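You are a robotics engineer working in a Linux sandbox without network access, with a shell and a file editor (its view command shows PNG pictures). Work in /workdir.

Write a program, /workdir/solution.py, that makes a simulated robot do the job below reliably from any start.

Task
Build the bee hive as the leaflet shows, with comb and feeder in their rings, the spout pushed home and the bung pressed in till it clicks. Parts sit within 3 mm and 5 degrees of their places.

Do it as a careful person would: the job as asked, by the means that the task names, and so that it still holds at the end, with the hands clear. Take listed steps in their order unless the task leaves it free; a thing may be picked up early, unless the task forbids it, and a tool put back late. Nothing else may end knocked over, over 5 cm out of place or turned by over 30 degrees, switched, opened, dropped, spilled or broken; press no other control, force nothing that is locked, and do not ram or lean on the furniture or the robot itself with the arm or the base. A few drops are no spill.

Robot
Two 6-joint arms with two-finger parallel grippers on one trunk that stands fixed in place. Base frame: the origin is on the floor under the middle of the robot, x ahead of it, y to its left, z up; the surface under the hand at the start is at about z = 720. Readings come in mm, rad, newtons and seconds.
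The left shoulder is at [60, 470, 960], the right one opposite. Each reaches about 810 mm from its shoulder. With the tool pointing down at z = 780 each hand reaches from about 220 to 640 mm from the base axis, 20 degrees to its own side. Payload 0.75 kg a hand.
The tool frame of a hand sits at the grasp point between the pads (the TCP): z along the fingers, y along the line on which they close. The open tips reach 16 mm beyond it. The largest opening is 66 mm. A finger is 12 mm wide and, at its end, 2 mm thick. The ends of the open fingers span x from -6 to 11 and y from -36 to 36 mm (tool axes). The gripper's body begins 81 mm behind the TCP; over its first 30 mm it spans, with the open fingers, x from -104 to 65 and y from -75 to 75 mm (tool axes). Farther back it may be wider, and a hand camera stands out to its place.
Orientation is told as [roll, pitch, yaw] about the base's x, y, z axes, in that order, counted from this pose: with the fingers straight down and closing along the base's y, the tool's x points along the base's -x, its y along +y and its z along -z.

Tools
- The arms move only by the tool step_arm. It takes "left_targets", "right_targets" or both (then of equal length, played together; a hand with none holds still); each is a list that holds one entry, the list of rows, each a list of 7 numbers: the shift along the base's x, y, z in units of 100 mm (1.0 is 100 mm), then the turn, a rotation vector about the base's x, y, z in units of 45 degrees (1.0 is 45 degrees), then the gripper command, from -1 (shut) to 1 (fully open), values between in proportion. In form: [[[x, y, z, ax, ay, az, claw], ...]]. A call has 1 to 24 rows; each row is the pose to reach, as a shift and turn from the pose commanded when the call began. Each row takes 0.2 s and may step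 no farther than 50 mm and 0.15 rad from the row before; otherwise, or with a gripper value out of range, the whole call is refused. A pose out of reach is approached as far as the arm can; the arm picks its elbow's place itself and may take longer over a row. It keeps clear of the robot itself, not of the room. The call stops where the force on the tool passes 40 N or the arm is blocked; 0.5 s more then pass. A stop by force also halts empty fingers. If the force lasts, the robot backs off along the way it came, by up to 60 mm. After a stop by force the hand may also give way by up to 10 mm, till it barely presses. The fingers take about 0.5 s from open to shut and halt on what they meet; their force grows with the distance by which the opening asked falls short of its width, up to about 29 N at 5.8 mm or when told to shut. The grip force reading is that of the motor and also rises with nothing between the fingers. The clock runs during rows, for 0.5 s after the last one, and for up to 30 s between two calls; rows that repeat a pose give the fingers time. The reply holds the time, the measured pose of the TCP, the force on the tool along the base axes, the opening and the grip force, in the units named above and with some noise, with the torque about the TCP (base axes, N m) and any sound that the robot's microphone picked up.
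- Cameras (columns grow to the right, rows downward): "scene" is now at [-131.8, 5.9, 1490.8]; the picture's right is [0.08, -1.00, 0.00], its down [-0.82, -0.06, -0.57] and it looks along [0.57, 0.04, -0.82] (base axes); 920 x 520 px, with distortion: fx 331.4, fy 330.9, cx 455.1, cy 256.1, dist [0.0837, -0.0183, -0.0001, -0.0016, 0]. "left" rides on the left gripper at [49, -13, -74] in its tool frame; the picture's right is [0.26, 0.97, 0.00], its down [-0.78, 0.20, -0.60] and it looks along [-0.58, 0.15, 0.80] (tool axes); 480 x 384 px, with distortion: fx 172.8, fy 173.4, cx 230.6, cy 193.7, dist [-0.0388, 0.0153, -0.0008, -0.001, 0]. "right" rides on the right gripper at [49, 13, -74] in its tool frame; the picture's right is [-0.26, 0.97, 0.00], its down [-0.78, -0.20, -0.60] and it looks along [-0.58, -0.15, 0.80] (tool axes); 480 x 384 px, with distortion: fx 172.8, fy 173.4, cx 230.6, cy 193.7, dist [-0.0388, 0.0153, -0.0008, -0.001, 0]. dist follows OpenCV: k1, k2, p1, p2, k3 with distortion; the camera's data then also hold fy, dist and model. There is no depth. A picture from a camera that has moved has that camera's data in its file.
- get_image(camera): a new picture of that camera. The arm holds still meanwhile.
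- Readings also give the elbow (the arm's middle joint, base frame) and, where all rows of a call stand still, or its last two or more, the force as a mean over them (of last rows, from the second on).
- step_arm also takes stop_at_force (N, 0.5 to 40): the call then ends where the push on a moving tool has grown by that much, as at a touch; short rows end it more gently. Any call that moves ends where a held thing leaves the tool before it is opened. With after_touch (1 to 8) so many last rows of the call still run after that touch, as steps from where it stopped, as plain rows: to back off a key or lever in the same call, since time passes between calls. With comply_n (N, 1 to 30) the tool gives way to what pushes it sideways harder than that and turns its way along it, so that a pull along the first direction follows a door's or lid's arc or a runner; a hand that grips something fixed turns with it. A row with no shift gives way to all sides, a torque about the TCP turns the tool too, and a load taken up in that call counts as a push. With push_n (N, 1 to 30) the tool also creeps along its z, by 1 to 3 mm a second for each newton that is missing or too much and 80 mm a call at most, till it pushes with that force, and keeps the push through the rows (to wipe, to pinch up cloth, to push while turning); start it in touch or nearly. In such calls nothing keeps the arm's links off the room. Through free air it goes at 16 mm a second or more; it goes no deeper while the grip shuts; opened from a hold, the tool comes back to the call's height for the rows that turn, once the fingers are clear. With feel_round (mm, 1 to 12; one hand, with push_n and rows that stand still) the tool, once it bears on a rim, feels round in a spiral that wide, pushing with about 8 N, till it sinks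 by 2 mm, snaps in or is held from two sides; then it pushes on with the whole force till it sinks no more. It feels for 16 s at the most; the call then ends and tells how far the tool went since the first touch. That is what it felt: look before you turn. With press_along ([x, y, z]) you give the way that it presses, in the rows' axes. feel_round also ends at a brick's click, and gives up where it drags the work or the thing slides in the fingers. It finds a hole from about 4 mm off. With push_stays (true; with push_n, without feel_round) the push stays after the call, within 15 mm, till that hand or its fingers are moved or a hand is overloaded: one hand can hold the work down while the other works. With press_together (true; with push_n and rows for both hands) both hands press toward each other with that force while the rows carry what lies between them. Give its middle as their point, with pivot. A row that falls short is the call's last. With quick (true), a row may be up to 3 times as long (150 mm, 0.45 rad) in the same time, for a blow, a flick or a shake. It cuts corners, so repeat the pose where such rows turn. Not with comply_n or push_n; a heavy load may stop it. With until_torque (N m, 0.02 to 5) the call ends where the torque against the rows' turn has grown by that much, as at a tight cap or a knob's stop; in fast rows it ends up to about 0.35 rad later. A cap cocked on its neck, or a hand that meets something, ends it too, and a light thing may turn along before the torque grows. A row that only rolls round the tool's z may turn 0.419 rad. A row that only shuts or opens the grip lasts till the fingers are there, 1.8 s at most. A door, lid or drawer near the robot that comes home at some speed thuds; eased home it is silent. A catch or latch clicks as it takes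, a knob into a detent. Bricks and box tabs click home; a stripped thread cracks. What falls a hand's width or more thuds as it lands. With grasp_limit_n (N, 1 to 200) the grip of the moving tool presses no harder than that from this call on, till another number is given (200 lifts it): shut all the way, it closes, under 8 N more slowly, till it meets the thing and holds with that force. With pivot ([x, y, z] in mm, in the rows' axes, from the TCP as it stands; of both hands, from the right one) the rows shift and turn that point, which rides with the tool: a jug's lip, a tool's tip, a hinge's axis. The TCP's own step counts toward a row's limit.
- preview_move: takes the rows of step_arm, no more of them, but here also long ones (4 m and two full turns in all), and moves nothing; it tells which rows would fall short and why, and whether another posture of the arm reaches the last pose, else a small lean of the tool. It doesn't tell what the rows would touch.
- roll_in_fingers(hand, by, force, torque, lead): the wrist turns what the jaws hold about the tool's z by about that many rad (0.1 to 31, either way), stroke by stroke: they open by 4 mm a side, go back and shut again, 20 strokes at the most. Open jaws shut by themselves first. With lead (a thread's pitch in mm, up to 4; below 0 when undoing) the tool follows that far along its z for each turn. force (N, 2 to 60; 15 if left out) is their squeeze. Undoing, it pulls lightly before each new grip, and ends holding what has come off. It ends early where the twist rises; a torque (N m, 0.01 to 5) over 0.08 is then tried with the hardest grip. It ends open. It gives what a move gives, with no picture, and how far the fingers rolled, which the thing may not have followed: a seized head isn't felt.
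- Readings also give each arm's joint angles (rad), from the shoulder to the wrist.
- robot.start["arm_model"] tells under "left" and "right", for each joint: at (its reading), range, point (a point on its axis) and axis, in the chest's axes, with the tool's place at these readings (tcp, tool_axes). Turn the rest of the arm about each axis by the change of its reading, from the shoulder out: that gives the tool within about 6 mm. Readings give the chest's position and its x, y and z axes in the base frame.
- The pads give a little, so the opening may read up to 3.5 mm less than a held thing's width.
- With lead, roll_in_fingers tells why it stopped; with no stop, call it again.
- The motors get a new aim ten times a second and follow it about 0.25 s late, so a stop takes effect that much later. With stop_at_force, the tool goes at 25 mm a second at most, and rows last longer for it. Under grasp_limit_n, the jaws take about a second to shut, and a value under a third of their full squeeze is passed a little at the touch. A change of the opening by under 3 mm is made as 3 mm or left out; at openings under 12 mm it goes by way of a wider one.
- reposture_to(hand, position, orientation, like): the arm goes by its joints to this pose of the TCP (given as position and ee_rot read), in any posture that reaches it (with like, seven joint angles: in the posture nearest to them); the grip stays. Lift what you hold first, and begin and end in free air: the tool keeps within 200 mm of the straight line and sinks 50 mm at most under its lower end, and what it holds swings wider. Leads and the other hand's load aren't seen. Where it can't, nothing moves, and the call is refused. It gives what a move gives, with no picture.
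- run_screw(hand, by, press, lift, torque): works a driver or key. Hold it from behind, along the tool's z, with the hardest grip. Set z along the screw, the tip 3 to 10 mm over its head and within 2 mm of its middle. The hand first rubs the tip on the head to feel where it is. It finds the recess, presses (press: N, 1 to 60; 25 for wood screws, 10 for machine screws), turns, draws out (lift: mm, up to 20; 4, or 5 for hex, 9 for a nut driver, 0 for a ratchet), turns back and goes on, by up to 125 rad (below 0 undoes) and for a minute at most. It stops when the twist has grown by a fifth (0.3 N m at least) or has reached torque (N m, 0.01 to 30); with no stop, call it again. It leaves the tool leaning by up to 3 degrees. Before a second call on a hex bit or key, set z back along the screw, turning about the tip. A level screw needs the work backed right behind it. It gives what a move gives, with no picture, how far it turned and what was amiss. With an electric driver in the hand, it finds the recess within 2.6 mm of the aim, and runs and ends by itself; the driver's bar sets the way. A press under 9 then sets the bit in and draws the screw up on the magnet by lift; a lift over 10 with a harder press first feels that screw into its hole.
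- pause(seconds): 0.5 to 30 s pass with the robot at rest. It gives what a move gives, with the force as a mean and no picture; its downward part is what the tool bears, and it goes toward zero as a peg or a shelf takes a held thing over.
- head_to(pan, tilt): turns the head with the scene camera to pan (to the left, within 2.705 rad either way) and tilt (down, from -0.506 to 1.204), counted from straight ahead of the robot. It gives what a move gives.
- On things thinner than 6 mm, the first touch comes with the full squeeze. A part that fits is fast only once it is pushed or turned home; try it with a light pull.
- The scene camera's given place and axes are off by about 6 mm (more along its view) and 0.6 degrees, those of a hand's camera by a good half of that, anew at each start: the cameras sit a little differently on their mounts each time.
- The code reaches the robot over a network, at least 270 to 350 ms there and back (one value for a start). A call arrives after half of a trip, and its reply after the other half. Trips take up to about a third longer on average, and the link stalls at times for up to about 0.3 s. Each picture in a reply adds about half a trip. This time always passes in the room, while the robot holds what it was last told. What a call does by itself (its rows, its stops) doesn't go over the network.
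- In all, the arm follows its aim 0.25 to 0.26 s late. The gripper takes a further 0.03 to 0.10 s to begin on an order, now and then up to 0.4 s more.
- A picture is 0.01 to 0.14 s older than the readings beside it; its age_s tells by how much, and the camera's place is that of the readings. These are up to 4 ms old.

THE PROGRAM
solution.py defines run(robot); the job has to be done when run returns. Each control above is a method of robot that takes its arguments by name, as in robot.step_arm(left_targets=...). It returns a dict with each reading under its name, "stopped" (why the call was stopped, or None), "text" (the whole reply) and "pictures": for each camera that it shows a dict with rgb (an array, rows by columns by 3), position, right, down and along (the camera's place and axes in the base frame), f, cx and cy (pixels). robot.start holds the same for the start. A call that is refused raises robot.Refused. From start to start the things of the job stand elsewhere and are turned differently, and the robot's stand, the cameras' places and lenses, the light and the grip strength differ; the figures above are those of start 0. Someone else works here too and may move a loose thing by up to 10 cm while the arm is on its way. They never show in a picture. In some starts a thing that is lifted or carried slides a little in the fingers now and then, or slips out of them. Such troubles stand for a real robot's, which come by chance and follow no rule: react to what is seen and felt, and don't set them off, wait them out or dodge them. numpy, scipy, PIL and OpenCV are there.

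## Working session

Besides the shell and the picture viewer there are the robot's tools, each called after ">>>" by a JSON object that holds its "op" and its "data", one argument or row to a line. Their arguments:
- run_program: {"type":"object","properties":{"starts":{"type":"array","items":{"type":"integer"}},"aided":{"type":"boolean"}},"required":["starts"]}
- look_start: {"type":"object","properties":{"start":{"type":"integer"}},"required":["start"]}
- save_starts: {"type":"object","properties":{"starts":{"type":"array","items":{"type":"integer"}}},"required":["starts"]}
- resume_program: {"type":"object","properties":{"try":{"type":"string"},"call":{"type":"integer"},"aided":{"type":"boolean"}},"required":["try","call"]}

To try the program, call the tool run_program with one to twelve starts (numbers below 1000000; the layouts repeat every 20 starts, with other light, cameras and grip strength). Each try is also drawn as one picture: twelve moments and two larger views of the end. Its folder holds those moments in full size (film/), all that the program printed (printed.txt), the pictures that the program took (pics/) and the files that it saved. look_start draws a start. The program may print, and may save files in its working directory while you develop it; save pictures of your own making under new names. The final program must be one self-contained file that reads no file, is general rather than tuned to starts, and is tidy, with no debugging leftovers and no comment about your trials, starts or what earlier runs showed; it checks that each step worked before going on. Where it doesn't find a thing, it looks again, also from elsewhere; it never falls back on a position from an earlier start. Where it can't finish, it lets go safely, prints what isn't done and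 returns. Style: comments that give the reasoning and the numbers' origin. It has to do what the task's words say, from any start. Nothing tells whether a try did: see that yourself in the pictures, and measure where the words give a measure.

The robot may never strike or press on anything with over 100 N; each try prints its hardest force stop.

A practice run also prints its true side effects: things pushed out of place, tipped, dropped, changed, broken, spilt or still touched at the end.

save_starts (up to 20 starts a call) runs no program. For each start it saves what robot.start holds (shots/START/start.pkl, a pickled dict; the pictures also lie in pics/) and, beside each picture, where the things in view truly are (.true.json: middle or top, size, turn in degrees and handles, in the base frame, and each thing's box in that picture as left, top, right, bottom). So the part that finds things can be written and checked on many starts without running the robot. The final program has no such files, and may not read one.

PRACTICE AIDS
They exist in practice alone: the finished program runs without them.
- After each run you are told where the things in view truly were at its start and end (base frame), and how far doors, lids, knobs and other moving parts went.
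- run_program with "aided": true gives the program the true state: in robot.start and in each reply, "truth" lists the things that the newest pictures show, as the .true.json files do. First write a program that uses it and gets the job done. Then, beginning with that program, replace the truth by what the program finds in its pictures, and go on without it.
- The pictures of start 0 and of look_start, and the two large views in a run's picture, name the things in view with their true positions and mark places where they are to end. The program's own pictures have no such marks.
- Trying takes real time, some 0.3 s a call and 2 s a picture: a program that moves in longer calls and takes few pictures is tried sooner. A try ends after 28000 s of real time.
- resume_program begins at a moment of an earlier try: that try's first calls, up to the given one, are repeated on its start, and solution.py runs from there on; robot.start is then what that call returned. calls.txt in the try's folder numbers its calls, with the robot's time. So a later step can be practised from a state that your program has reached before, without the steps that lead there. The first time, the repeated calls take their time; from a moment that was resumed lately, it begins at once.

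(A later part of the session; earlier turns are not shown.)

```bash
cd /workdir/dev; cat > t.py <<'EOF'
from ed import *
sub('a_geom.py','import contextlib\n','import collections\nimport contextlib\n')
span('b_shapes.py','def round_shape(colour','def board_shape','''def round_shape(colour, tiers, extra=(), usually_lies=False, **more):
    """A turned part from its tiers (r0, z0, r1, z1). It may stand, lie with its x up, or be upturned."""
    edges = [circle(0, 0, z, r) for r0, z0, r1, z1 in tiers for r, z in ((r0, z0), (r1, z1))]
    faces = [ring_spots(max(r0, r1), z0 + (z1 - z0) * s)
             for r0, z0, r1, z1 in tiers for s in (0.3, 0.7)]
    (foot_r, foot, _, _), (_, _, top_r, top) = tiers[0], tiers[-1]
    faces += [ring_spots(0.6 * top_r, top, Z), ring_spots(0.6 * foot_r, foot, -Z)]
    rests = [np.eye(4), shift(top / 2, 0, max(tier[2] for tier in tiers)) @ turn(Y, -90),
             shift(0, 0, top) @ turn(Y, 180)]
    return Shape([post(0, 0, (r0 + r1) / 2, z0, z1) for r0, z0, r1, z1 in tiers],
                 edges + list(extra), [(colour, np.vstack(faces))],
                 [(0, 0, *tier) for tier in tiers], rests=rests[usually_lies:], **more)


''')
sub('b_shapes.py','''[circle(0, 0, SPOUT_LENGTH, 5.7)], yaws=range(0, 360, 20),
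                         rests=[IN_CHOCKS]),''','''[circle(0, 0, SPOUT_LENGTH, 5.7)], usually_lies=True),''')
sub('b_shapes.py','''IN_CHOCKS = shift(22, 0, 11) @ turn(Y, -90)     # the spout's pose over its footprint
''','')
sub('b_shapes.py','''FINGERTIPS = fingertips_shape()
''','''IN_CHOCKS = SHAPES['spout'].rests[0]
FINGERTIPS = fingertips_shape()
''')
sub('a_geom.py','''def spread(mm''','''def lying(T):
    return abs(T[2, 2]) < 0.7


def spread(mm''')
# ---- world
span('e_world.py','    def rest(self, name):','    def footprint(','''    def rest(self, name):
        """The way of resting that a part's pose is nearest to."""
        upright = self.pose(name)[2, 2]
        return min(SHAPES[name].rests, key=lambda rest: abs(rest[2, 2] - upright))

''')
sub('e_world.py','''    def pinch(self, name, side, G):''','''    def reframe(self, name, T):
        """Moves a part's frame by T within the part, which looks the same that way."""
        A = np.eye(len(self.P))
        A[self.slot[name], self.slot[name]] = adjoint(inv(T))
        self.local[name], self.P = self.local[name] @ T, A @ self.P @ A.T

    def pinch(self, name, side, G):''')
sub('e_world.py','''        A = np.eye(len(self.P))
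        A[self.slot[name], self.slot[name]] = adjoint(inv(twin))
        self.local[name], self.P = self.local[name] @ twin, A @ self.P @ A.T
''','''        self.reframe(name, twin)
''')
span('e_world.py','        if self.aloft(name):\n            return\n','        def measure():\n            F, J','''        if SHAPES[name].round and lying(self.pose(name)):
            self.reframe(name, turn(Z, heading(self.pose(name)[2, :3])))
        if self.aloft(name):
            return
        height, sigma = self.ground(name, self.pose(name)), np.array([0.2, 0.15 * DEG, 0.15 * DEG])
        if height is None:
            height, sigma = TABLE_Z + BOARD_H / 2, np.array([3, 4 * DEG, 4 * DEG])
        elif self.rest(name) is not SHAPES[name].rests[0]:      # a tapered part lies at a slant
            sigma = np.array([1, 6 * DEG, 6 * DEG])

''')
sub('e_world.py','''        lying = shape.round and abs(rest[2, 2]) < 0.5
        yaws = range(0, 360, 20) if lying else shape.yaws
''','''        yaws = range(0, 360, 20) if lying(rest) else shape.yaws
''')
# ---- job
sub('g_job.py','''FOUND = 0.2 ''','''Plan = collections.namedtuple('Plan', 'cost side grasp goal')
FOUND = 0.2 ''')
span('g_job.py',"    if name == 'spout':     # from behind","    # By a wall;",'''    if SHAPES[name].round:
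        # The pads' heights keep the tips off the rings and the lid, or off the ground when it is upturned.
        z, upturned, width = {'comb': (17.5, 12, 48), 'feeder': (19, 12, 33),
                              'bung': (21.5, 15, 27.6), 'spout': (37, 27, 22)}[name]
        ways = [grasp((0, 0, z), azimuth, lean) for azimuth in AROUND for lean in LEANS]
        if name == 'spout':     # from behind by its rear half, leaving the shank free
            ways = [grasp((1, 0, z), azimuth, sign * lean)
                    for azimuth, sign in ((0, 1), (180, -1)) for lean in range(40, 81, 10)]
        return ways + [grasp((0, 0, upturned), azimuth, lean)
                       for azimuth in AROUND for lean in (-140, -130, 130, 140)], width
''')
span('g_job.py','    def plan(self, name, ways','    def reach(self','''    def plan(self, name, ways, goals=(), rise=0, ignore=(), here=None, sides=SIDES):
        """The hand and grasp that serve best both where the part is and at one of the goals, or None."""
        here, (choices, width) = self.world.pose(name) if here is None else here, ways
        options = []
        for side, (index, G) in itertools.product(sides, enumerate(choices)):
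            if not from_above(here @ G):
                continue
            take = [inverse(side, here @ G @ shift(0, 0, -back)) for back in (0, 25, 55)]
            cost = max(map(strain, take)) + 1.5 * (1 + (here @ G)[2, 2])
            for goal in goals or [here]:
                if cost < np.inf and from_above(goal @ G):
                    give = [inverse(side, shift(0, 0, z) @ goal @ G) for z in (0, rise)]
                    options.append((cost + max(map(strain, give)), side, index, take, give, goal))
        obstacles = {side: self.obstacles(side, [name, *ignore, *SIDES]) for side in sides}
        itself = Solids([(here, SHAPES[name].solids)])
        good, room_here, opening = [], {}, min(width + 20, FULL_OPENING)
        for cost, side, index, take, give, goal in sorted(options, key=first):
            if cost == np.inf or (good and cost > min(good, key=first).cost):
                break
            if (side, index) not in room_here:
                room_here[side, index] = min(self.clearance(side, take, obstacles[side], opening),
                                             self.clearance(side, take[:1], itself, opening) + 4)
            room = room_here[side, index]
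            if room > 2.5:
                room = min(room, self.clearance(side, give, obstacles[side], min(width + 12, opening)))
            if room > 2.5:
                good.append(Plan(cost + 0.1 * max(0, 9 - room), side, choices[index], goal))
        return min(good, key=first, default=None)

    def access(self, name, ways, **options):
        """The hand and grasp for working on a part where it is."""
        plan = self.plan(name, ways, **options)
        if not plan:
            raise Setback(f'no way to get at the {name}')
        return plan.side, plan.grasp

''')
sub('g_job.py','''def alike(name, T):''','''def from_above(T):
    """Whether the tool leans by 53 degrees at most, with its pads side by side."""
    return T[2, 2] < -0.6 and abs(T[2, 1]) < 0.5


def alike(name, T):''')
span('g_job.py','    def free_places(self','        groups += [(world.pose(board)','''    def free_places(self, name, keep_off=(), rest=0):
        """Places on level ground away from the other parts and these points, first those near the site.

        Each is a list of the poses in which the part can rest there.
        """
        world, shape, site = self.world, SHAPES[name], self.site()[:3, 3]
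        rest, groups = shape.rests[rest], world.groups((name, *BOARDS, *SIDES))
        keep_off = [*keep_off, world.pose('floor')[:3, 3]]
''')
span('g_job.py','                chosen.append(F)\n','    # -- the floor','''                chosen.append(F)
                yield [F @ turn(Z, angle) @ rest @ turn(Z, roll)
                       for angle in AROUND[::2] for roll in (AROUND if lying(rest) else [0])]

    def relocate(self, name, places):
        """Moves a part to the handiest of the first few places in reach; tells whether there was one."""
        plans = filter(None, (self.plan(name, grasps(name), goals, 25) for goals in places if goals))
        plan = min(itertools.islice(plans, 5), key=first, default=None)
        if plan:
            self.pick(plan.side, name, plan.grasp)
            self.set_down(plan.side, name, plan.goal)
        return bool(plan)

    def make_room(self, name, ways):
        """Sets a part's nearest neighbours aside while they leave no way to grasp it."""
        world, here = self.world, self.world.pose(name)[:3, 3]
        others = set(self.loose()) - {name, 'floor', 'spout'}
        for other in sorted(others, key=lambda other: norm(world.pose(other)[:3, 3] - here))[:2]:
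            if not self.plan(name, ways) and self.plan(name, ways, ignore=others):
                self.make_sure_of(other)
                self.relocate(other, self.free_places(other, [here]))

    def make_handy(self, name, goals, rise):
        """Plans a part's way to one of the goals.

        While no grasp serves both ends, the part is turned where it stands, or set
        down where one does. Failing that it is stood up, or first laid on its side.
        """
        world, shape, ways = self.world, SHAPES[name], grasps(name)

        def handy(places):
            return ([T for T in poses if self.plan(name, ways, goals, rise, here=T)] for poses in places)

        for _ in range(4):
            self.make_room(name, ways)
            plan = self.plan(name, ways, goals, rise)
            if plan:
                return plan
            turned = [world.pose(name) @ turn(Z, angle) for angle in (90, 180, 270)]
            stopovers = [] if shape.round or world.aloft(name) else [handy([turned])]
            stopovers += [handy(self.free_places(name))] * (world.pose(name)[2, 2] > -0.7)
            stopovers += [self.free_places(name, rest=rest) for rest in range(len(shape.rests))[:2]]
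            if not any(self.relocate(name, places) for places in stopovers):
                break
            self.make_sure_of(name)
        raise Setback(f'no way to bring the {name} to its place')

''')
sub('g_job.py',"""                self.relocate(name, self.free_places(name, keep_off))
""","""                if not self.relocate(name, self.free_places(name, keep_off)):
                    raise Setback(f'no better place for the {name}')
""")
sub('g_job.py',"""        side, G, goal = self.make_handy(name, alike(name, self.seat(name)), before)
""","""        short = shift(0, 0, 4 * (name == 'bung'))       # the fingers needn't follow it all the way
        _, side, G, goal = self.make_handy(name, alike(name, self.seat(name) @ short), before)
""")
sub('g_job.py',"side, G, _ = self.plan('lid', (choices, 0), ignore=['bung'])","side, G = self.access('lid', (choices, 0), ignore=['bung'])")
sub('g_job.py',"side, G, _ = self.plan('spout', ways)","side, G = self.access('spout', ways)")
sub('g_job.py',"side, G, _ = self.plan('blue frame', (choices, width), ignore=['spout'])","side, G = self.access('blue frame', (choices, width), ignore=['spout'])")
sub('g_job.py',"""        if self.drawn is not None and norm((world.pose('spout') - self.drawn)[:3, 3]) < 6:
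            return
""","""        if norm((world.pose('spout') - self.chocks)[:3, 3]) > 10:
            return
""")
sub('g_job.py',"""        self.drawn = world.pose('spout')
""","")
sub('g_job.py',"""            self.drawn = None
""","")
sub('g_job.py',"self.chocks = self.drawn = None     # the spout's pose in its chocks, and drawn back from them","self.chocks = None          # the spout's pose in its chocks")
sub('g_job.py',"""        goals = [source] * (source[2, 3] < TABLE_Z + FLOOR_H)
        for goal in itertools.chain(goals, self.free_places(name, [world.pose('floor')[:3, 3]]), [source]):
""","""        goals = [source] if source[2, 3] < TABLE_Z + FLOOR_H else []
        for goal in itertools.chain(goals, *itertools.islice(self.free_places(name), 8), [source]):
""")
sub('dev/wrap.py',"lambda s, r, name, *a, **k: note('plan', name, r[0], 'G', r[1][:3, 3].round(), 'z', r[1][:3, 2], 'goal', r[2][:3, 3].round()))","lambda s, r, name, *a, **k: r and 'here' not in k and note('plan', name, r.side, float(r.cost), 'G', r.grasp[:3, 3].round(), 'z', r.grasp[:3, 2], 'goal', r.goal[:3, 3].round()))")
sub('dev/wrap.py',"lambda s, r, side, T, f, **k: note('  press', f,","lambda s, r, side, T, f, *a, **k: note('  press', side, f,")
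EOF
python3 t.py; python3 -c "
from lib import *
old=[inv(IN_CHOCKS) @ grasp((-15, 0, 12), azimuth, sign * lean) for azimuth, sign in ((0, -1), (180, 1)) for lean in range(10, 51, 10)]
new=grasps('spout')[0][:10]
print([min(np.abs(a-b).max() for b in new).round(3) for a in old]); print(IN_CHOCKS)
"; grep -n "feasible\|\.plan(" ../src/g_job.py; cat n.sh rp.py; ./n.sh 025_start35 370 460 all | cut -c1-220 | head -90
```

```text
[np.float64(0.0), np.float64(0.0), np.float64(0.0), np.float64(0.0), np.float64(0.0), np.float64(0.0), np.float64(0.0), np.float64(0.0), np.float64(0.0), np.float64(0.0)]
[[ 0.  0. -1. 22.]
 [ 0.  1.  0.  0.]
 [ 1.  0.  0. 11.]
 [ 0.  0.  0.  1.]]
288:        plan = self.plan(name, ways, **options)
381:        plans = filter(None, (self.plan(name, grasps(name), goals, 25) for goals in places if goals))
393:            if not self.plan(name, ways) and self.plan(name, ways, ignore=others):
406:            return ([T for T in poses if self.plan(name, ways, goals, rise, here=T)] for poses in places)
410:            plan = self.plan(name, ways, goals, rise)
630:        plan = self.plan('blue frame', (choices, FULL_OPENING), sides=[helper])
#!/bin/bash
# n.sh RUN [a b] [all]: notes without the successful tracks
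f=$(ls -d /workdir/runs/$1*)/notes.txt
if [ "$4" = all ]; then grep -v " scene " $f; else grep -v "track scene" $f | grep -v "track.* ok " | grep -v "settle.*True" | grep -v "FAIL met 0.00"; fi | awk -F'[][]' -v a=${2:-0} -v b=${3:-9999} '$2>=a && $2<=b' | sed 's/ r \[0. 0. 0.\] \[0. 0. 0.\]//' | cut -c1-150
"""rp.py run n[:name] ... : replays tracks; red = prior, green = result"""
from lib import *
R=Run(sys.argv[1]); full='-f' in sys.argv; tiles=[]
for a in [a for a in sys.argv[2:] if a!='-f']:
    n,_,nm=a.partition(':'); p=R.pic(int(n))
    for e in R.tracks:
        if e['n']==int(n) and nm in e['name']:
            w=R.world(e); name=e['name']; cam=p.camera+' camera'; T0=w.relative(cam,name)[0]; ok=w.track(p,name); T=w.relative(cam,name)[0]; si=w.sight(p,name)
            if not ok and e['T'] is not None: T=e['T']
            pts=p.pixels(apply(T,SHAPES[name].skin)); pts=pts[p.within(pts)]
            if len(pts)==0: continue
            c=(pts.min(0)+pts.max(0))/2; h=max((pts.max(0)-pts.min(0)).max()*.6,25); size=480
            if full: c=p.size/2; h=p.size[0]/2; size=720
            k=size/2/h; M=np.array([[k,0,size/2-c[0]*k],[0,k,size/2-c[1]*k]])
            im=cv2.warpAffine(p.rgb[:,:,::-1].astype(np.uint8),M,(size,size),flags=cv2.INTER_CUBIC)
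            for TT,col in ((T0,(0,0,255)),(T,(0,255,0))):
                for u in p.pixels(apply(TT,si.edges(TT)[0][:,:3])): cv2.circle(im,tuple(int(round(x*8)) for x in M@np.r_[u,1]),9,col,-1,cv2.LINE_AA,3)
            cv2.putText(im,f'{n} {p.camera} {name} {ok}',(4,16),0,.5,(255,255,255),1); tiles.append(im)
k=2 if full else 3
while len(tiles)%k and len(tiles)>k: tiles.append(tiles[0]*0)
cv2.imwrite('/workdir/dev/v.png',np.vstack([np.hstack(tiles[i:i+k]) for i in range(0,len(tiles),k)]))
[371]   settle right True [ 0.7  0.3 -1.5]
[372] grip right (0, 200) 26.50 32.80
[375]   track left lid ok met 0.41 sc 0.43 sh 0.97 chi 25 r [ 1.2 -1.2 -0. ] [ 1.8 -0.6 -0.3]
[375]   track left second yellow frame ok met 0.45 sc 0.23 sh 0.32 chi 7 r [-0.1  0.1  1.4] [-0.4  0.4  0.6]
[375]   track left first yellow frame ok met 0.40 sc 0.19 sh 0.25 chi 3 r [-0.1  0.7 -1.3] [ 0.  -0.4 -0.4]
[376] SOUND heard: thud
[376] STOPPED stopped in row 12 (right hand): the held thing left the tool; the commanded pose is now the measured one
[376] SETBACK the right arm stopped in row 12 (right hand): the held thing left the tool; the commanded pose is now the measured one
[377]   to_go bung [  -0.3 -151.5  101.2]
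[378] grip right (14.0,) 14.00 0.10
[382] === step 11 ('bung',) t=898 cpu=108
[384]   track right bung FAIL met 0.28 sc 0.29 sh 1.00 chi -1
[384]   search right bung [(0.23, [386.0, -179.0, 724.0], 1), (0.23, [380.0, -181.0, 724.0], 1)]
[384]   track right bung FAIL met 0.26 sc 0.29 sh 1.00 chi -1
[384]   track right bung FAIL met 0.27 sc 0.28 sh 1.00 chi -1
[388]   track left second yellow frame ok met 0.47 sc 0.16 sh 0.11 chi 1 r [-0.5 -3.7  2.1] [ 0.6 -0.4 -0.1]
[388]   track left first yellow frame ok met 0.47 sc 0.25 sh 0.16 chi 6 r [0.1 1.9 1. ] [ 1.9 -0.7 -0.7]
[388]   track left bung ok met 0.38 sc 0.43 sh 0.93 chi 9 r [ 15.4   8.4 -13.5] [-2.5 -9.  -0.2]
[388]   to_go bung [   5.2   95.9 -196.7]
[388] plan bung left G [ 0.  3. 33.] z [-0.11 -0.63 -0.77] goal [416. -36. 936.]
[390]   track left lid ok met 0.61 sc 0.04 sh 0.30 chi 19 r [-3.  -5.4 -5. ] [ 0.8 -0.5  0.3]
[390]   track left second yellow frame ok met 0.56 sc 0.22 sh 0.54 chi 14 r [-2.1 -4.1 -1.9] [-0.4 -0.8  0.9]
[390]   track left first yellow frame ok met 0.38 sc 0.37 sh 0.43 chi 2 r [-0.8 -0.2 -0.6] [-0.8  0.1  0.9]
[390]   track left bung FAIL met 0.21 sc 0.33 sh 1.00 chi -1
[390]   search left bung [(0.23, [453.0, 81.0, 724.0], 1), (0.23, [453.0, 80.0, 724.0], 1)]
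[390]   track left bung ok met 0.28 sc 0.41 sh 0.60 chi 20 r [-29.7 -28.1  -0.6] [-10.1  -5.   -7.8]
[392]   settle left True [ 0.6 -1.3 -2.2]
[396]   settle left False [3.3 2.  3.1]
[397] grip left (0, 200) 0.00 26.10
[397] SETBACK the fingers missed the bung
[399] grip left (14.0,) 14.00 0.60
[402] === step 11 ('bung',) t=946 cpu=116
[404]   track left bung ok met 0.40 sc 0.47 sh 0.43 chi 30 r [ -1.  -22.4   7.8] [-17.   11.6  14.4]
[404]   to_go bung [  11.1   70.3 -203.6]
[404] SETBACK no way to grasp the bung
[404] SETBACK no way to grasp the bung
[406] === step 11 ('bung',) t=958 cpu=119
[408]   track left bung FAIL met 0.25 sc 0.28 sh 0.67 chi -1
[408]   search left bung [(0.38, [433.0, 38.0, 748.0], 1), (0.34, [438.0, 40.0, 748.0], 1)]
[408]   track left bung ok met 0.39 sc 0.44 sh 0.51 chi 7 r [-0.7  0.3  8.5] [ 0.3  9.7 11.1]
[408]   to_go bung [  17.4   70.3 -181.7]
[408] SETBACK no way to grasp the bung
[408] SETBACK no way to grasp the bung
[410] === step 11 ('bung',) t=972 cpu=123
[412]   track left lid FAIL met 0.34 sc 0.05 sh 0.74 chi -1
[412]   track left second yellow frame FAIL met 0.36 sc 0.13 sh 0.18 chi -1
[412]   track left first yellow frame FAIL met 0.26 sc 0.02 sh 0.21 chi -1
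[412]   track left lid FAIL met 0.44 sc 0.06 sh 0.80 chi 35 r [11.2 20.6  0.9] [ 1.4 -0.1  1.5]
[412]   track left second yellow frame FAIL met 0.31 sc 0.14 sh 0.20 chi -1
[412]   track left first yellow frame FAIL met 0.42 sc 0.12 sh 0.16 chi -1
[412]   track left bung FAIL met 0.18 sc 0.14 sh 0.63 chi -1
[412]   search left bung [(0.4, [422.0, 46.0, 748.0], 1), (0.39, [422.0, 46.0, 748.0], 1)]
[412]   track left bung ok met 0.45 sc 0.53 sh 0.75 chi 26 r [ -0.1 -11.9   3.1] [-24.9  -0.6  -8.7]
[412]   to_go bung [   7.3   69.  -187.9]
[412] SETBACK no way to grasp the bung
[412] SETBACK no way to grasp the bung
[414] === step 11 ('bung',) t=987 cpu=129
[416]   track left second yellow frame FAIL met 0.22 sc 0.00 sh 0.08 chi -1
[416]   track left first yellow frame FAIL met 0.13 sc 0.01 sh 0.12 chi -1
[416]   track left second yellow frame FAIL met 0.57 sc 0.01 sh 0.07 chi -1
[416]   track left first yellow frame FAIL met 0.42 sc 0.07 sh 0.05 chi -1
[416]   track left bung FAIL met 0.39 sc 0.43 sh 0.79 chi 60 r [-7.   2.5 -9.8] [10.1 -0.6 -8.4]
[416]   search left bung [(0.37, [414.0, 40.0, 748.0], 1), (0.35, [411.0, 43.0, 748.0], 1)]
[416]   track left bung ok met 0.41 sc 0.31 sh 0.35 chi 12 r [-18.4 -24.7 -20.7] [-12.    1.2  -4.8]
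[416]   to_go bung [ -22.7   54.6 -190.4]
[416] SETBACK no way to grasp the bung
[416] SETBACK no way to grasp the bung
```

```bash
cd /workdir/dev; cat > t.py <<'EOF'
from ed import *
sub('g_job.py',"def plan(self, name, ways, goals=(), rise=0, ignore","def plan(self, name, ways, goals=(), before=0 * Z, ignore")
sub('g_job.py','''        """The hand and grasp that serve best both where the part is and at one of the goals, or None."""
''','''        """The hand and grasp that serve best where the part is, at one of the goals and before it, or None."""
''')
sub('g_job.py',"give = [inverse(side, shift(0, 0, z) @ goal @ G) for z in (0, rise)]","give = [inverse(side, T @ G) for T in (goal, shift(*before) @ goal)]")
sub('g_job.py',"self.plan(name, grasps(name), goals, 25)","self.plan(name, grasps(name), goals, 25 * Z)")
sub('g_job.py',"def make_handy(self, name, goals, rise):","def make_handy(self, name, goals, before):")
sub('g_job.py',"ways, goals, rise","ways, goals, before",0)
sub('g_job.py',"""        short = shift(0, 0, 4 * (name == 'bung'))       # the fingers needn't follow it all the way
        _, side, G, goal = self.make_handy(name, alike(name, self.seat(name) @ short), before)
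""","""        goal = self.seat(name) @ shift(0, 0, 4 * (name == 'bung'))      # the fingers don't follow it home
        _, side, G, goal = self.make_handy(name, alike(name, goal), before * goal[:3, 2])
""")
EOF
python3 t.py; cat > k14.py <<'EOF'
from lib import *
R=Run('025_start35')
ims=[]
for n in (381,384,388,390):
    if n in R.pics:
        e,f=R.pics[n]; ims.append(cv2.resize(cv2.imread(f),(720,576) if e['kw']['camera']!='scene' else (720,407)))
        print(n,e['kw'],[t for t in e['rep']['truth'] if t['name']=='cork bung'])
print(sorted(R.pics)[-25:])
ims=[np.pad(i,((0,576-i.shape[0]),(0,0),(0,0))) for i in ims]
while len(ims)<4: ims.append(ims[0]*0)
cv2.imwrite('v.png',np.vstack([np.hstack(ims[:2]),np.hstack(ims[2:])]))
EOF
python3 k14.py
```

```text
384 {'camera': 'right'} [{'name': 'cork bung', 'centre': [391.0, -181.0, 742.0], 'size': [28.0, 28.0, 28.0], 'yaw': -123.0, 'tilt': 90, 'foot_top_z': [723.0, 761.0]}]
388 {'camera': 'left'} [{'name': 'cork bung', 'centre': [391.0, -181.0, 742.0], 'size': [28.0, 28.0, 28.0], 'yaw': -123.0, 'tilt': 90, 'foot_top_z': [723.0, 761.0]}]
390 {'camera': 'left'} [{'name': 'cork bung', 'centre': [391.0, -181.0, 742.0], 'size': [28.0, 28.0, 28.0], 'yaw': -123.0, 'tilt': 90, 'foot_top_z': [723.0, 761.0]}]
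[343, 347, 349, 350, 352, 356, 359, 360, 363, 365, 367, 375, 382, 384, 386, 388, 390, 402, 404, 406, 408, 410, 412, 414, 416]
```

View /workdir/dev/v.png

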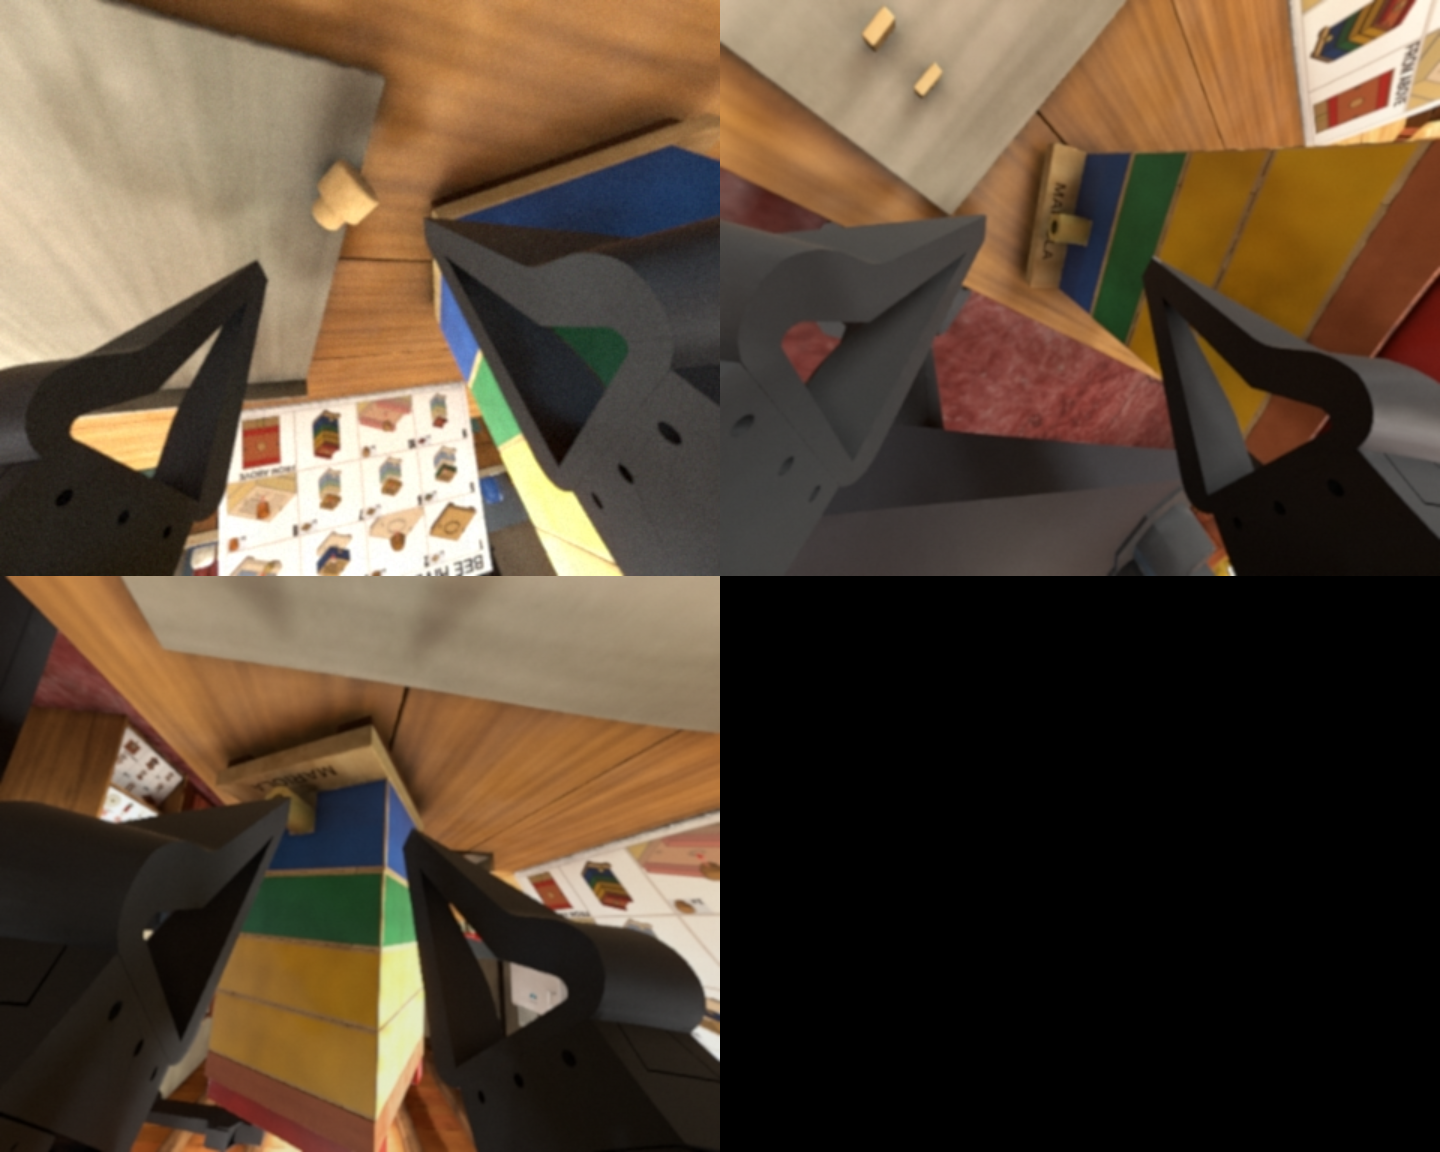

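```bash
cd /workdir/dev; cat > k14.py <<'EOF'
from lib import *
R=Run(sys.argv[1]); name=sys.argv[2]
for n in map(int,sys.argv[3:]):
    e=[e for e in R.tracks if e['n']==n and e['name']==name][0]; p=R.pic(n); w=R.world(e); t0=time.time()
    tr=[t for t in R.pics[n][0]['rep'].get('truth',[]) if NAMES.get(t['name'])==name]
    print(n,[(t['centre'],t['tilt'],t['yaw']) for t in tr])
    F=w.search(p,name,[(w.pose(name)[:3,3],130)],True); print(' cpu',time.time()-t0,len(F))
    for sc,T in F[:8]:
        w=R.world(e); w.put(name,None,T,spread(5,4)); w.slip(name,3); w.stand(name); ok=w.track(p,name)
        si=w.sight(p,name); U=w.relative(p.camera+' camera',name)[0]; f=si.fit(U,spread(.3,.3),(1.5,)); ed,co=si.evidence(U,1)
        print('  sc %.2f'%sc,apply(T,SHAPES[name].centre).round(),'up %.0f'%T[2,2],ok,'met %.2f edge %.2f col %.2f share %.2f'%(f[3],ed.max(),co.max(),si.edges(U)[1]),apply(w.pose(name),SHAPES[name].centre).round(),w.pose(name)[:3,2])
EOF
python3 k14.py 025_start35 bung 384 388 390 404 408
```

```text
384 [([391.0, -181.0, 742.0], 90, -123.0)]
 cpu 5.593793630599976 36
  sc 0.38 [ 389. -179.  738.] up 0 True met 0.33 edge 0.45 col 0.76 share 1.00 [ 388. -180.  740.] [-0.83  0.56 -0.  ]
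  sc 0.29 [ 380. -171.  738.] up 0 True met 0.25 edge 0.35 col 0.82 share 1.00 [ 381. -172.  737.] [ 0.79 -0.6   0.1 ]
  sc 0.29 [ 422. -107.  762.] up 0 False met 0.21 edge 0.28 col 0.94 share 0.42 [ 422. -107.  762.] [ 0.26 -0.97  0.  ]
  sc 0.28 [502. -65. 762.] up 0 True met 0.45 edge 0.47 col 0.71 share 0.69 [502. -65. 762.] [ 0.66 -0.75 -0.01]
  sc 0.23 [ 386. -179.  738.] up 1 False met 0.16 edge 0.27 col 0.77 share 1.00 [ 386. -179.  738.] [0. 0. 1.]
  sc 0.23 [ 380. -181.  738.] up 1 False met 0.12 edge 0.28 col 0.72 share 1.00 [ 380. -181.  742.] [0. 0. 1.]
  sc 0.23 [ 379. -183.  738.] up -1 False met 0.15 edge 0.25 col 0.78 share 1.00 [ 379. -183.  742.] [ 0.  0. -1.]
  sc 0.22 [ 379. -183.  738.] up -1 False met 0.13 edge 0.25 col 0.77 share 1.00 [ 379. -183.  742.] [ 0.  0. -1.]
388 [([391.0, -181.0, 742.0], 90, -123.0)]
 cpu 8.733866691589355 52
  sc 0.59 [ 318. -110.  738.] up 0 True met 0.61 edge 0.59 col 0.99 share 0.72 [ 318. -110.  734.] [-0.99  0.11 -0.01]
  sc 0.46 [329. -56. 826.] up 0 True met 0.52 edge 0.57 col 0.99 share 0.50 [329. -53. 822.] [ 1.   -0.09 -0.  ]
  sc 0.38 [484.   6. 871.] up 0 True met 0.34 edge 0.49 col 0.72 share 0.77 [483.   8. 864.] [ 0.72  0.69 -0.03]
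  sc 0.36 [484.   6. 871.] up 0 True met 0.31 edge 0.48 col 0.67 share 0.77 [487.   4. 869.] [ 0.72  0.69 -0.03]
  sc 0.35 [327. -37. 825.] up 0 True met 0.31 edge 0.34 col 0.99 share 0.48 [329. -35. 828.] [0.06 1.   0.04]
  sc 0.35 [414.  67. 762.] up 1 True met 0.32 edge 0.38 col 0.97 share 1.00 [417.  65. 756.] [-0.09  0.02  1.  ]
  sc 0.35 [327. -37. 826.] up 0 True met 0.31 edge 0.33 col 0.99 share 0.48 [329. -34. 829.] [0.05 1.   0.03]
  sc 0.35 [414.  69. 762.] up 1 True met 0.31 edge 0.39 col 0.97 share 1.00 [417.  65. 756.] [-0.1   0.02  0.99]
390 [([391.0, -181.0, 742.0], 90, -123.0)]
 cpu 8.958322286605835 54
  sc 0.29 [441.  82. 738.] up 0 True met 0.21 edge 0.41 col 0.81 share 1.00 [442.  84. 738.] [0.99 0.08 0.08]
  sc 0.29 [323. 123. 738.] up 0 True met 0.20 edge 0.31 col 0.93 share 0.64 [323. 122. 737.] [-0.14 -0.99 -0.07]
  sc 0.26 [408.  80. 762.] up 0 False met 0.08 edge 0.25 col 0.93 share 1.00 [408.  80. 762.] [0.77 0.64 0.  ]
  sc 0.23 [451.  63. 762.] up 0 False met 0.07 edge 0.33 col 0.63 share 1.00 [451.  63. 762.] [-0.97 -0.26  0.  ]
  sc 0.23 [453.  81. 738.] up 1 False met 0.06 edge 0.25 col 0.85 share 1.00 [453.  81. 738.] [0. 0. 1.]
  sc 0.23 [453.  80. 738.] up 1 False met 0.11 edge 0.24 col 0.84 share 1.00 [453.  80. 738.] [0. 0. 1.]
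  sc 0.22 [385.  48. 762.] up 1 False met 0.19 edge 0.28 col 0.70 share 0.64 [385.  48. 762.] [0. 0. 1.]
  sc 0.21 [471.   9. 961.] up 0 False met 0.16 edge 0.24 col 0.77 share 0.25 [471.   9. 961.] [ 1. -0.  0.]
404 [([391.0, -181.0, 742.0], 90, -123.0)]
 cpu 4.544433116912842 12
  sc 0.40 [426.  42. 762.] up 0 True met 0.19 edge 0.44 col 0.92 share 0.57 [423.  43. 758.] [-0.48  0.84 -0.24]
  sc 0.37 [423.  50. 762.] up 1 True met 0.18 edge 0.51 col 0.90 share 0.67 [429.  46. 756.] [-0.04  0.24  0.97]
  sc 0.36 [423.  50. 762.] up 1 True met 0.17 edge 0.48 col 0.88 share 0.64 [429.  46. 756.] [-0.07  0.23  0.97]
  sc 0.35 [422.  44. 762.] up 0 True met 0.31 edge 0.35 col 0.93 share 0.57 [421.  42. 759.] [ 0.9   0.43 -0.05]
  sc 0.31 [444.  64. 738.] up 0 True met 0.28 edge 0.44 col 0.86 share 0.94 [442.  74. 734.] [-1.    0.03  0.06]
  sc 0.31 [444.  81. 738.] up 0 True met 0.25 edge 0.41 col 0.83 share 1.00 [443.  80. 741.] [-1.    0.02  0.06]
  sc 0.30 [435.  83. 738.] up 1 True met 0.16 edge 0.34 col 0.94 share 1.00 [431.  84. 741.] [0.05 0.09 0.99]
  sc 0.29 [434.  83. 738.] up 1 True met 0.16 edge 0.34 col 0.94 share 1.00 [431.  84. 741.] [0.05 0.09 0.99]
408 [([391.0, -181.0, 742.0], 90, -123.0)]
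 cpu 6.019973516464233 24
  sc 0.40 [420.  49. 762.] up 0 True met 0.41 edge 0.52 col 0.78 share 0.83 [420.  49. 760.] [-0.47  0.88  0.04]
  sc 0.40 [420.  49. 762.] up 0 True met 0.41 edge 0.52 col 0.78 share 0.83 [420.  49. 760.] [-0.47  0.88  0.04]
  sc 0.38 [433.  38. 762.] up 1 True met 0.31 edge 0.54 col 0.83 share 0.60 [435.  39. 761.] [0.13 0.02 0.99]
  sc 0.34 [438.  40. 762.] up 1 True met 0.26 edge 0.40 col 0.84 share 0.68 [438.  41. 762.] [-0.01 -0.04  1.  ]
  sc 0.34 [412.  31. 762.] up -1 True met 0.27 edge 0.34 col 0.94 share 0.47 [412.  32. 763.] [-0.02  0.03 -1.  ]
  sc 0.32 [457.  65. 825.] up 0 True met 0.34 edge 0.45 col 0.84 share 1.00 [455.  64. 822.] [-0.47  0.88  0.04]
  sc 0.32 [404.  27. 762.] up -1 True met 0.25 edge 0.31 col 0.95 share 0.40 [410.  31. 759.] [ 0.02  0.05 -1.  ]
  sc 0.31 [457.  65. 825.] up 0 True met 0.35 edge 0.45 col 0.85 share 1.00 [456.  64. 824.] [-0.47  0.88  0.05]
```

```bash
cd /workdir/dev; cat > k15.py <<'EOF'
from lib import *
R=Run(sys.argv[1]); name=sys.argv[2]; rows=[]
for n in map(int,sys.argv[3:]):
    e=[e for e in R.tracks if e['n']==n and e['name']==name][0]; p=R.pic(n); w=R.world(e); t0=time.time()
    F=w.search(p,name,[(w.pose(name)[:3,3],130)],True); tiles=[]
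    for sc,T in F[:4]:
        w=R.world(e); w.put(name,None,T,spread(5,4)); w.slip(name,3); w.stand(name); ok=w.track(p,name)
        si=w.sight(p,name); U=w.relative(p.camera+' camera',name)[0]
        pts=p.pixels(apply(U,SHAPES[name].skin)); c=(pts.min(0)+pts.max(0))/2; h=max((pts.max(0)-pts.min(0)).max()*.9,25); size=360
        k=size/2/h; M=np.array([[k,0,size/2-c[0]*k],[0,k,size/2-c[1]*k]])
        im=cv2.warpAffine(p.rgb[:,:,::-1].astype(np.uint8),M,(size,size),flags=cv2.INTER_CUBIC)
        for u in p.pixels(apply(U,si.edges(U)[0][:,:3])): cv2.circle(im,tuple(int(round(x*8)) for x in M@np.r_[u,1]),9,(0,255,0),-1,cv2.LINE_AA,3)
        cv2.putText(im,f'{n} {sc:.2f} {ok:.2f} {T[:3,3].round()}',(4,16),0,.45,(255,255,255),1); tiles.append(im)
    rows.append(np.hstack(tiles+[np.zeros((360,360,3),np.uint8)]*(4-len(tiles))))
cv2.imwrite('v.png',np.vstack(rows))
EOF
python3 k15.py 025_start35 bung 384 388 390
```

```text
(no output)
```

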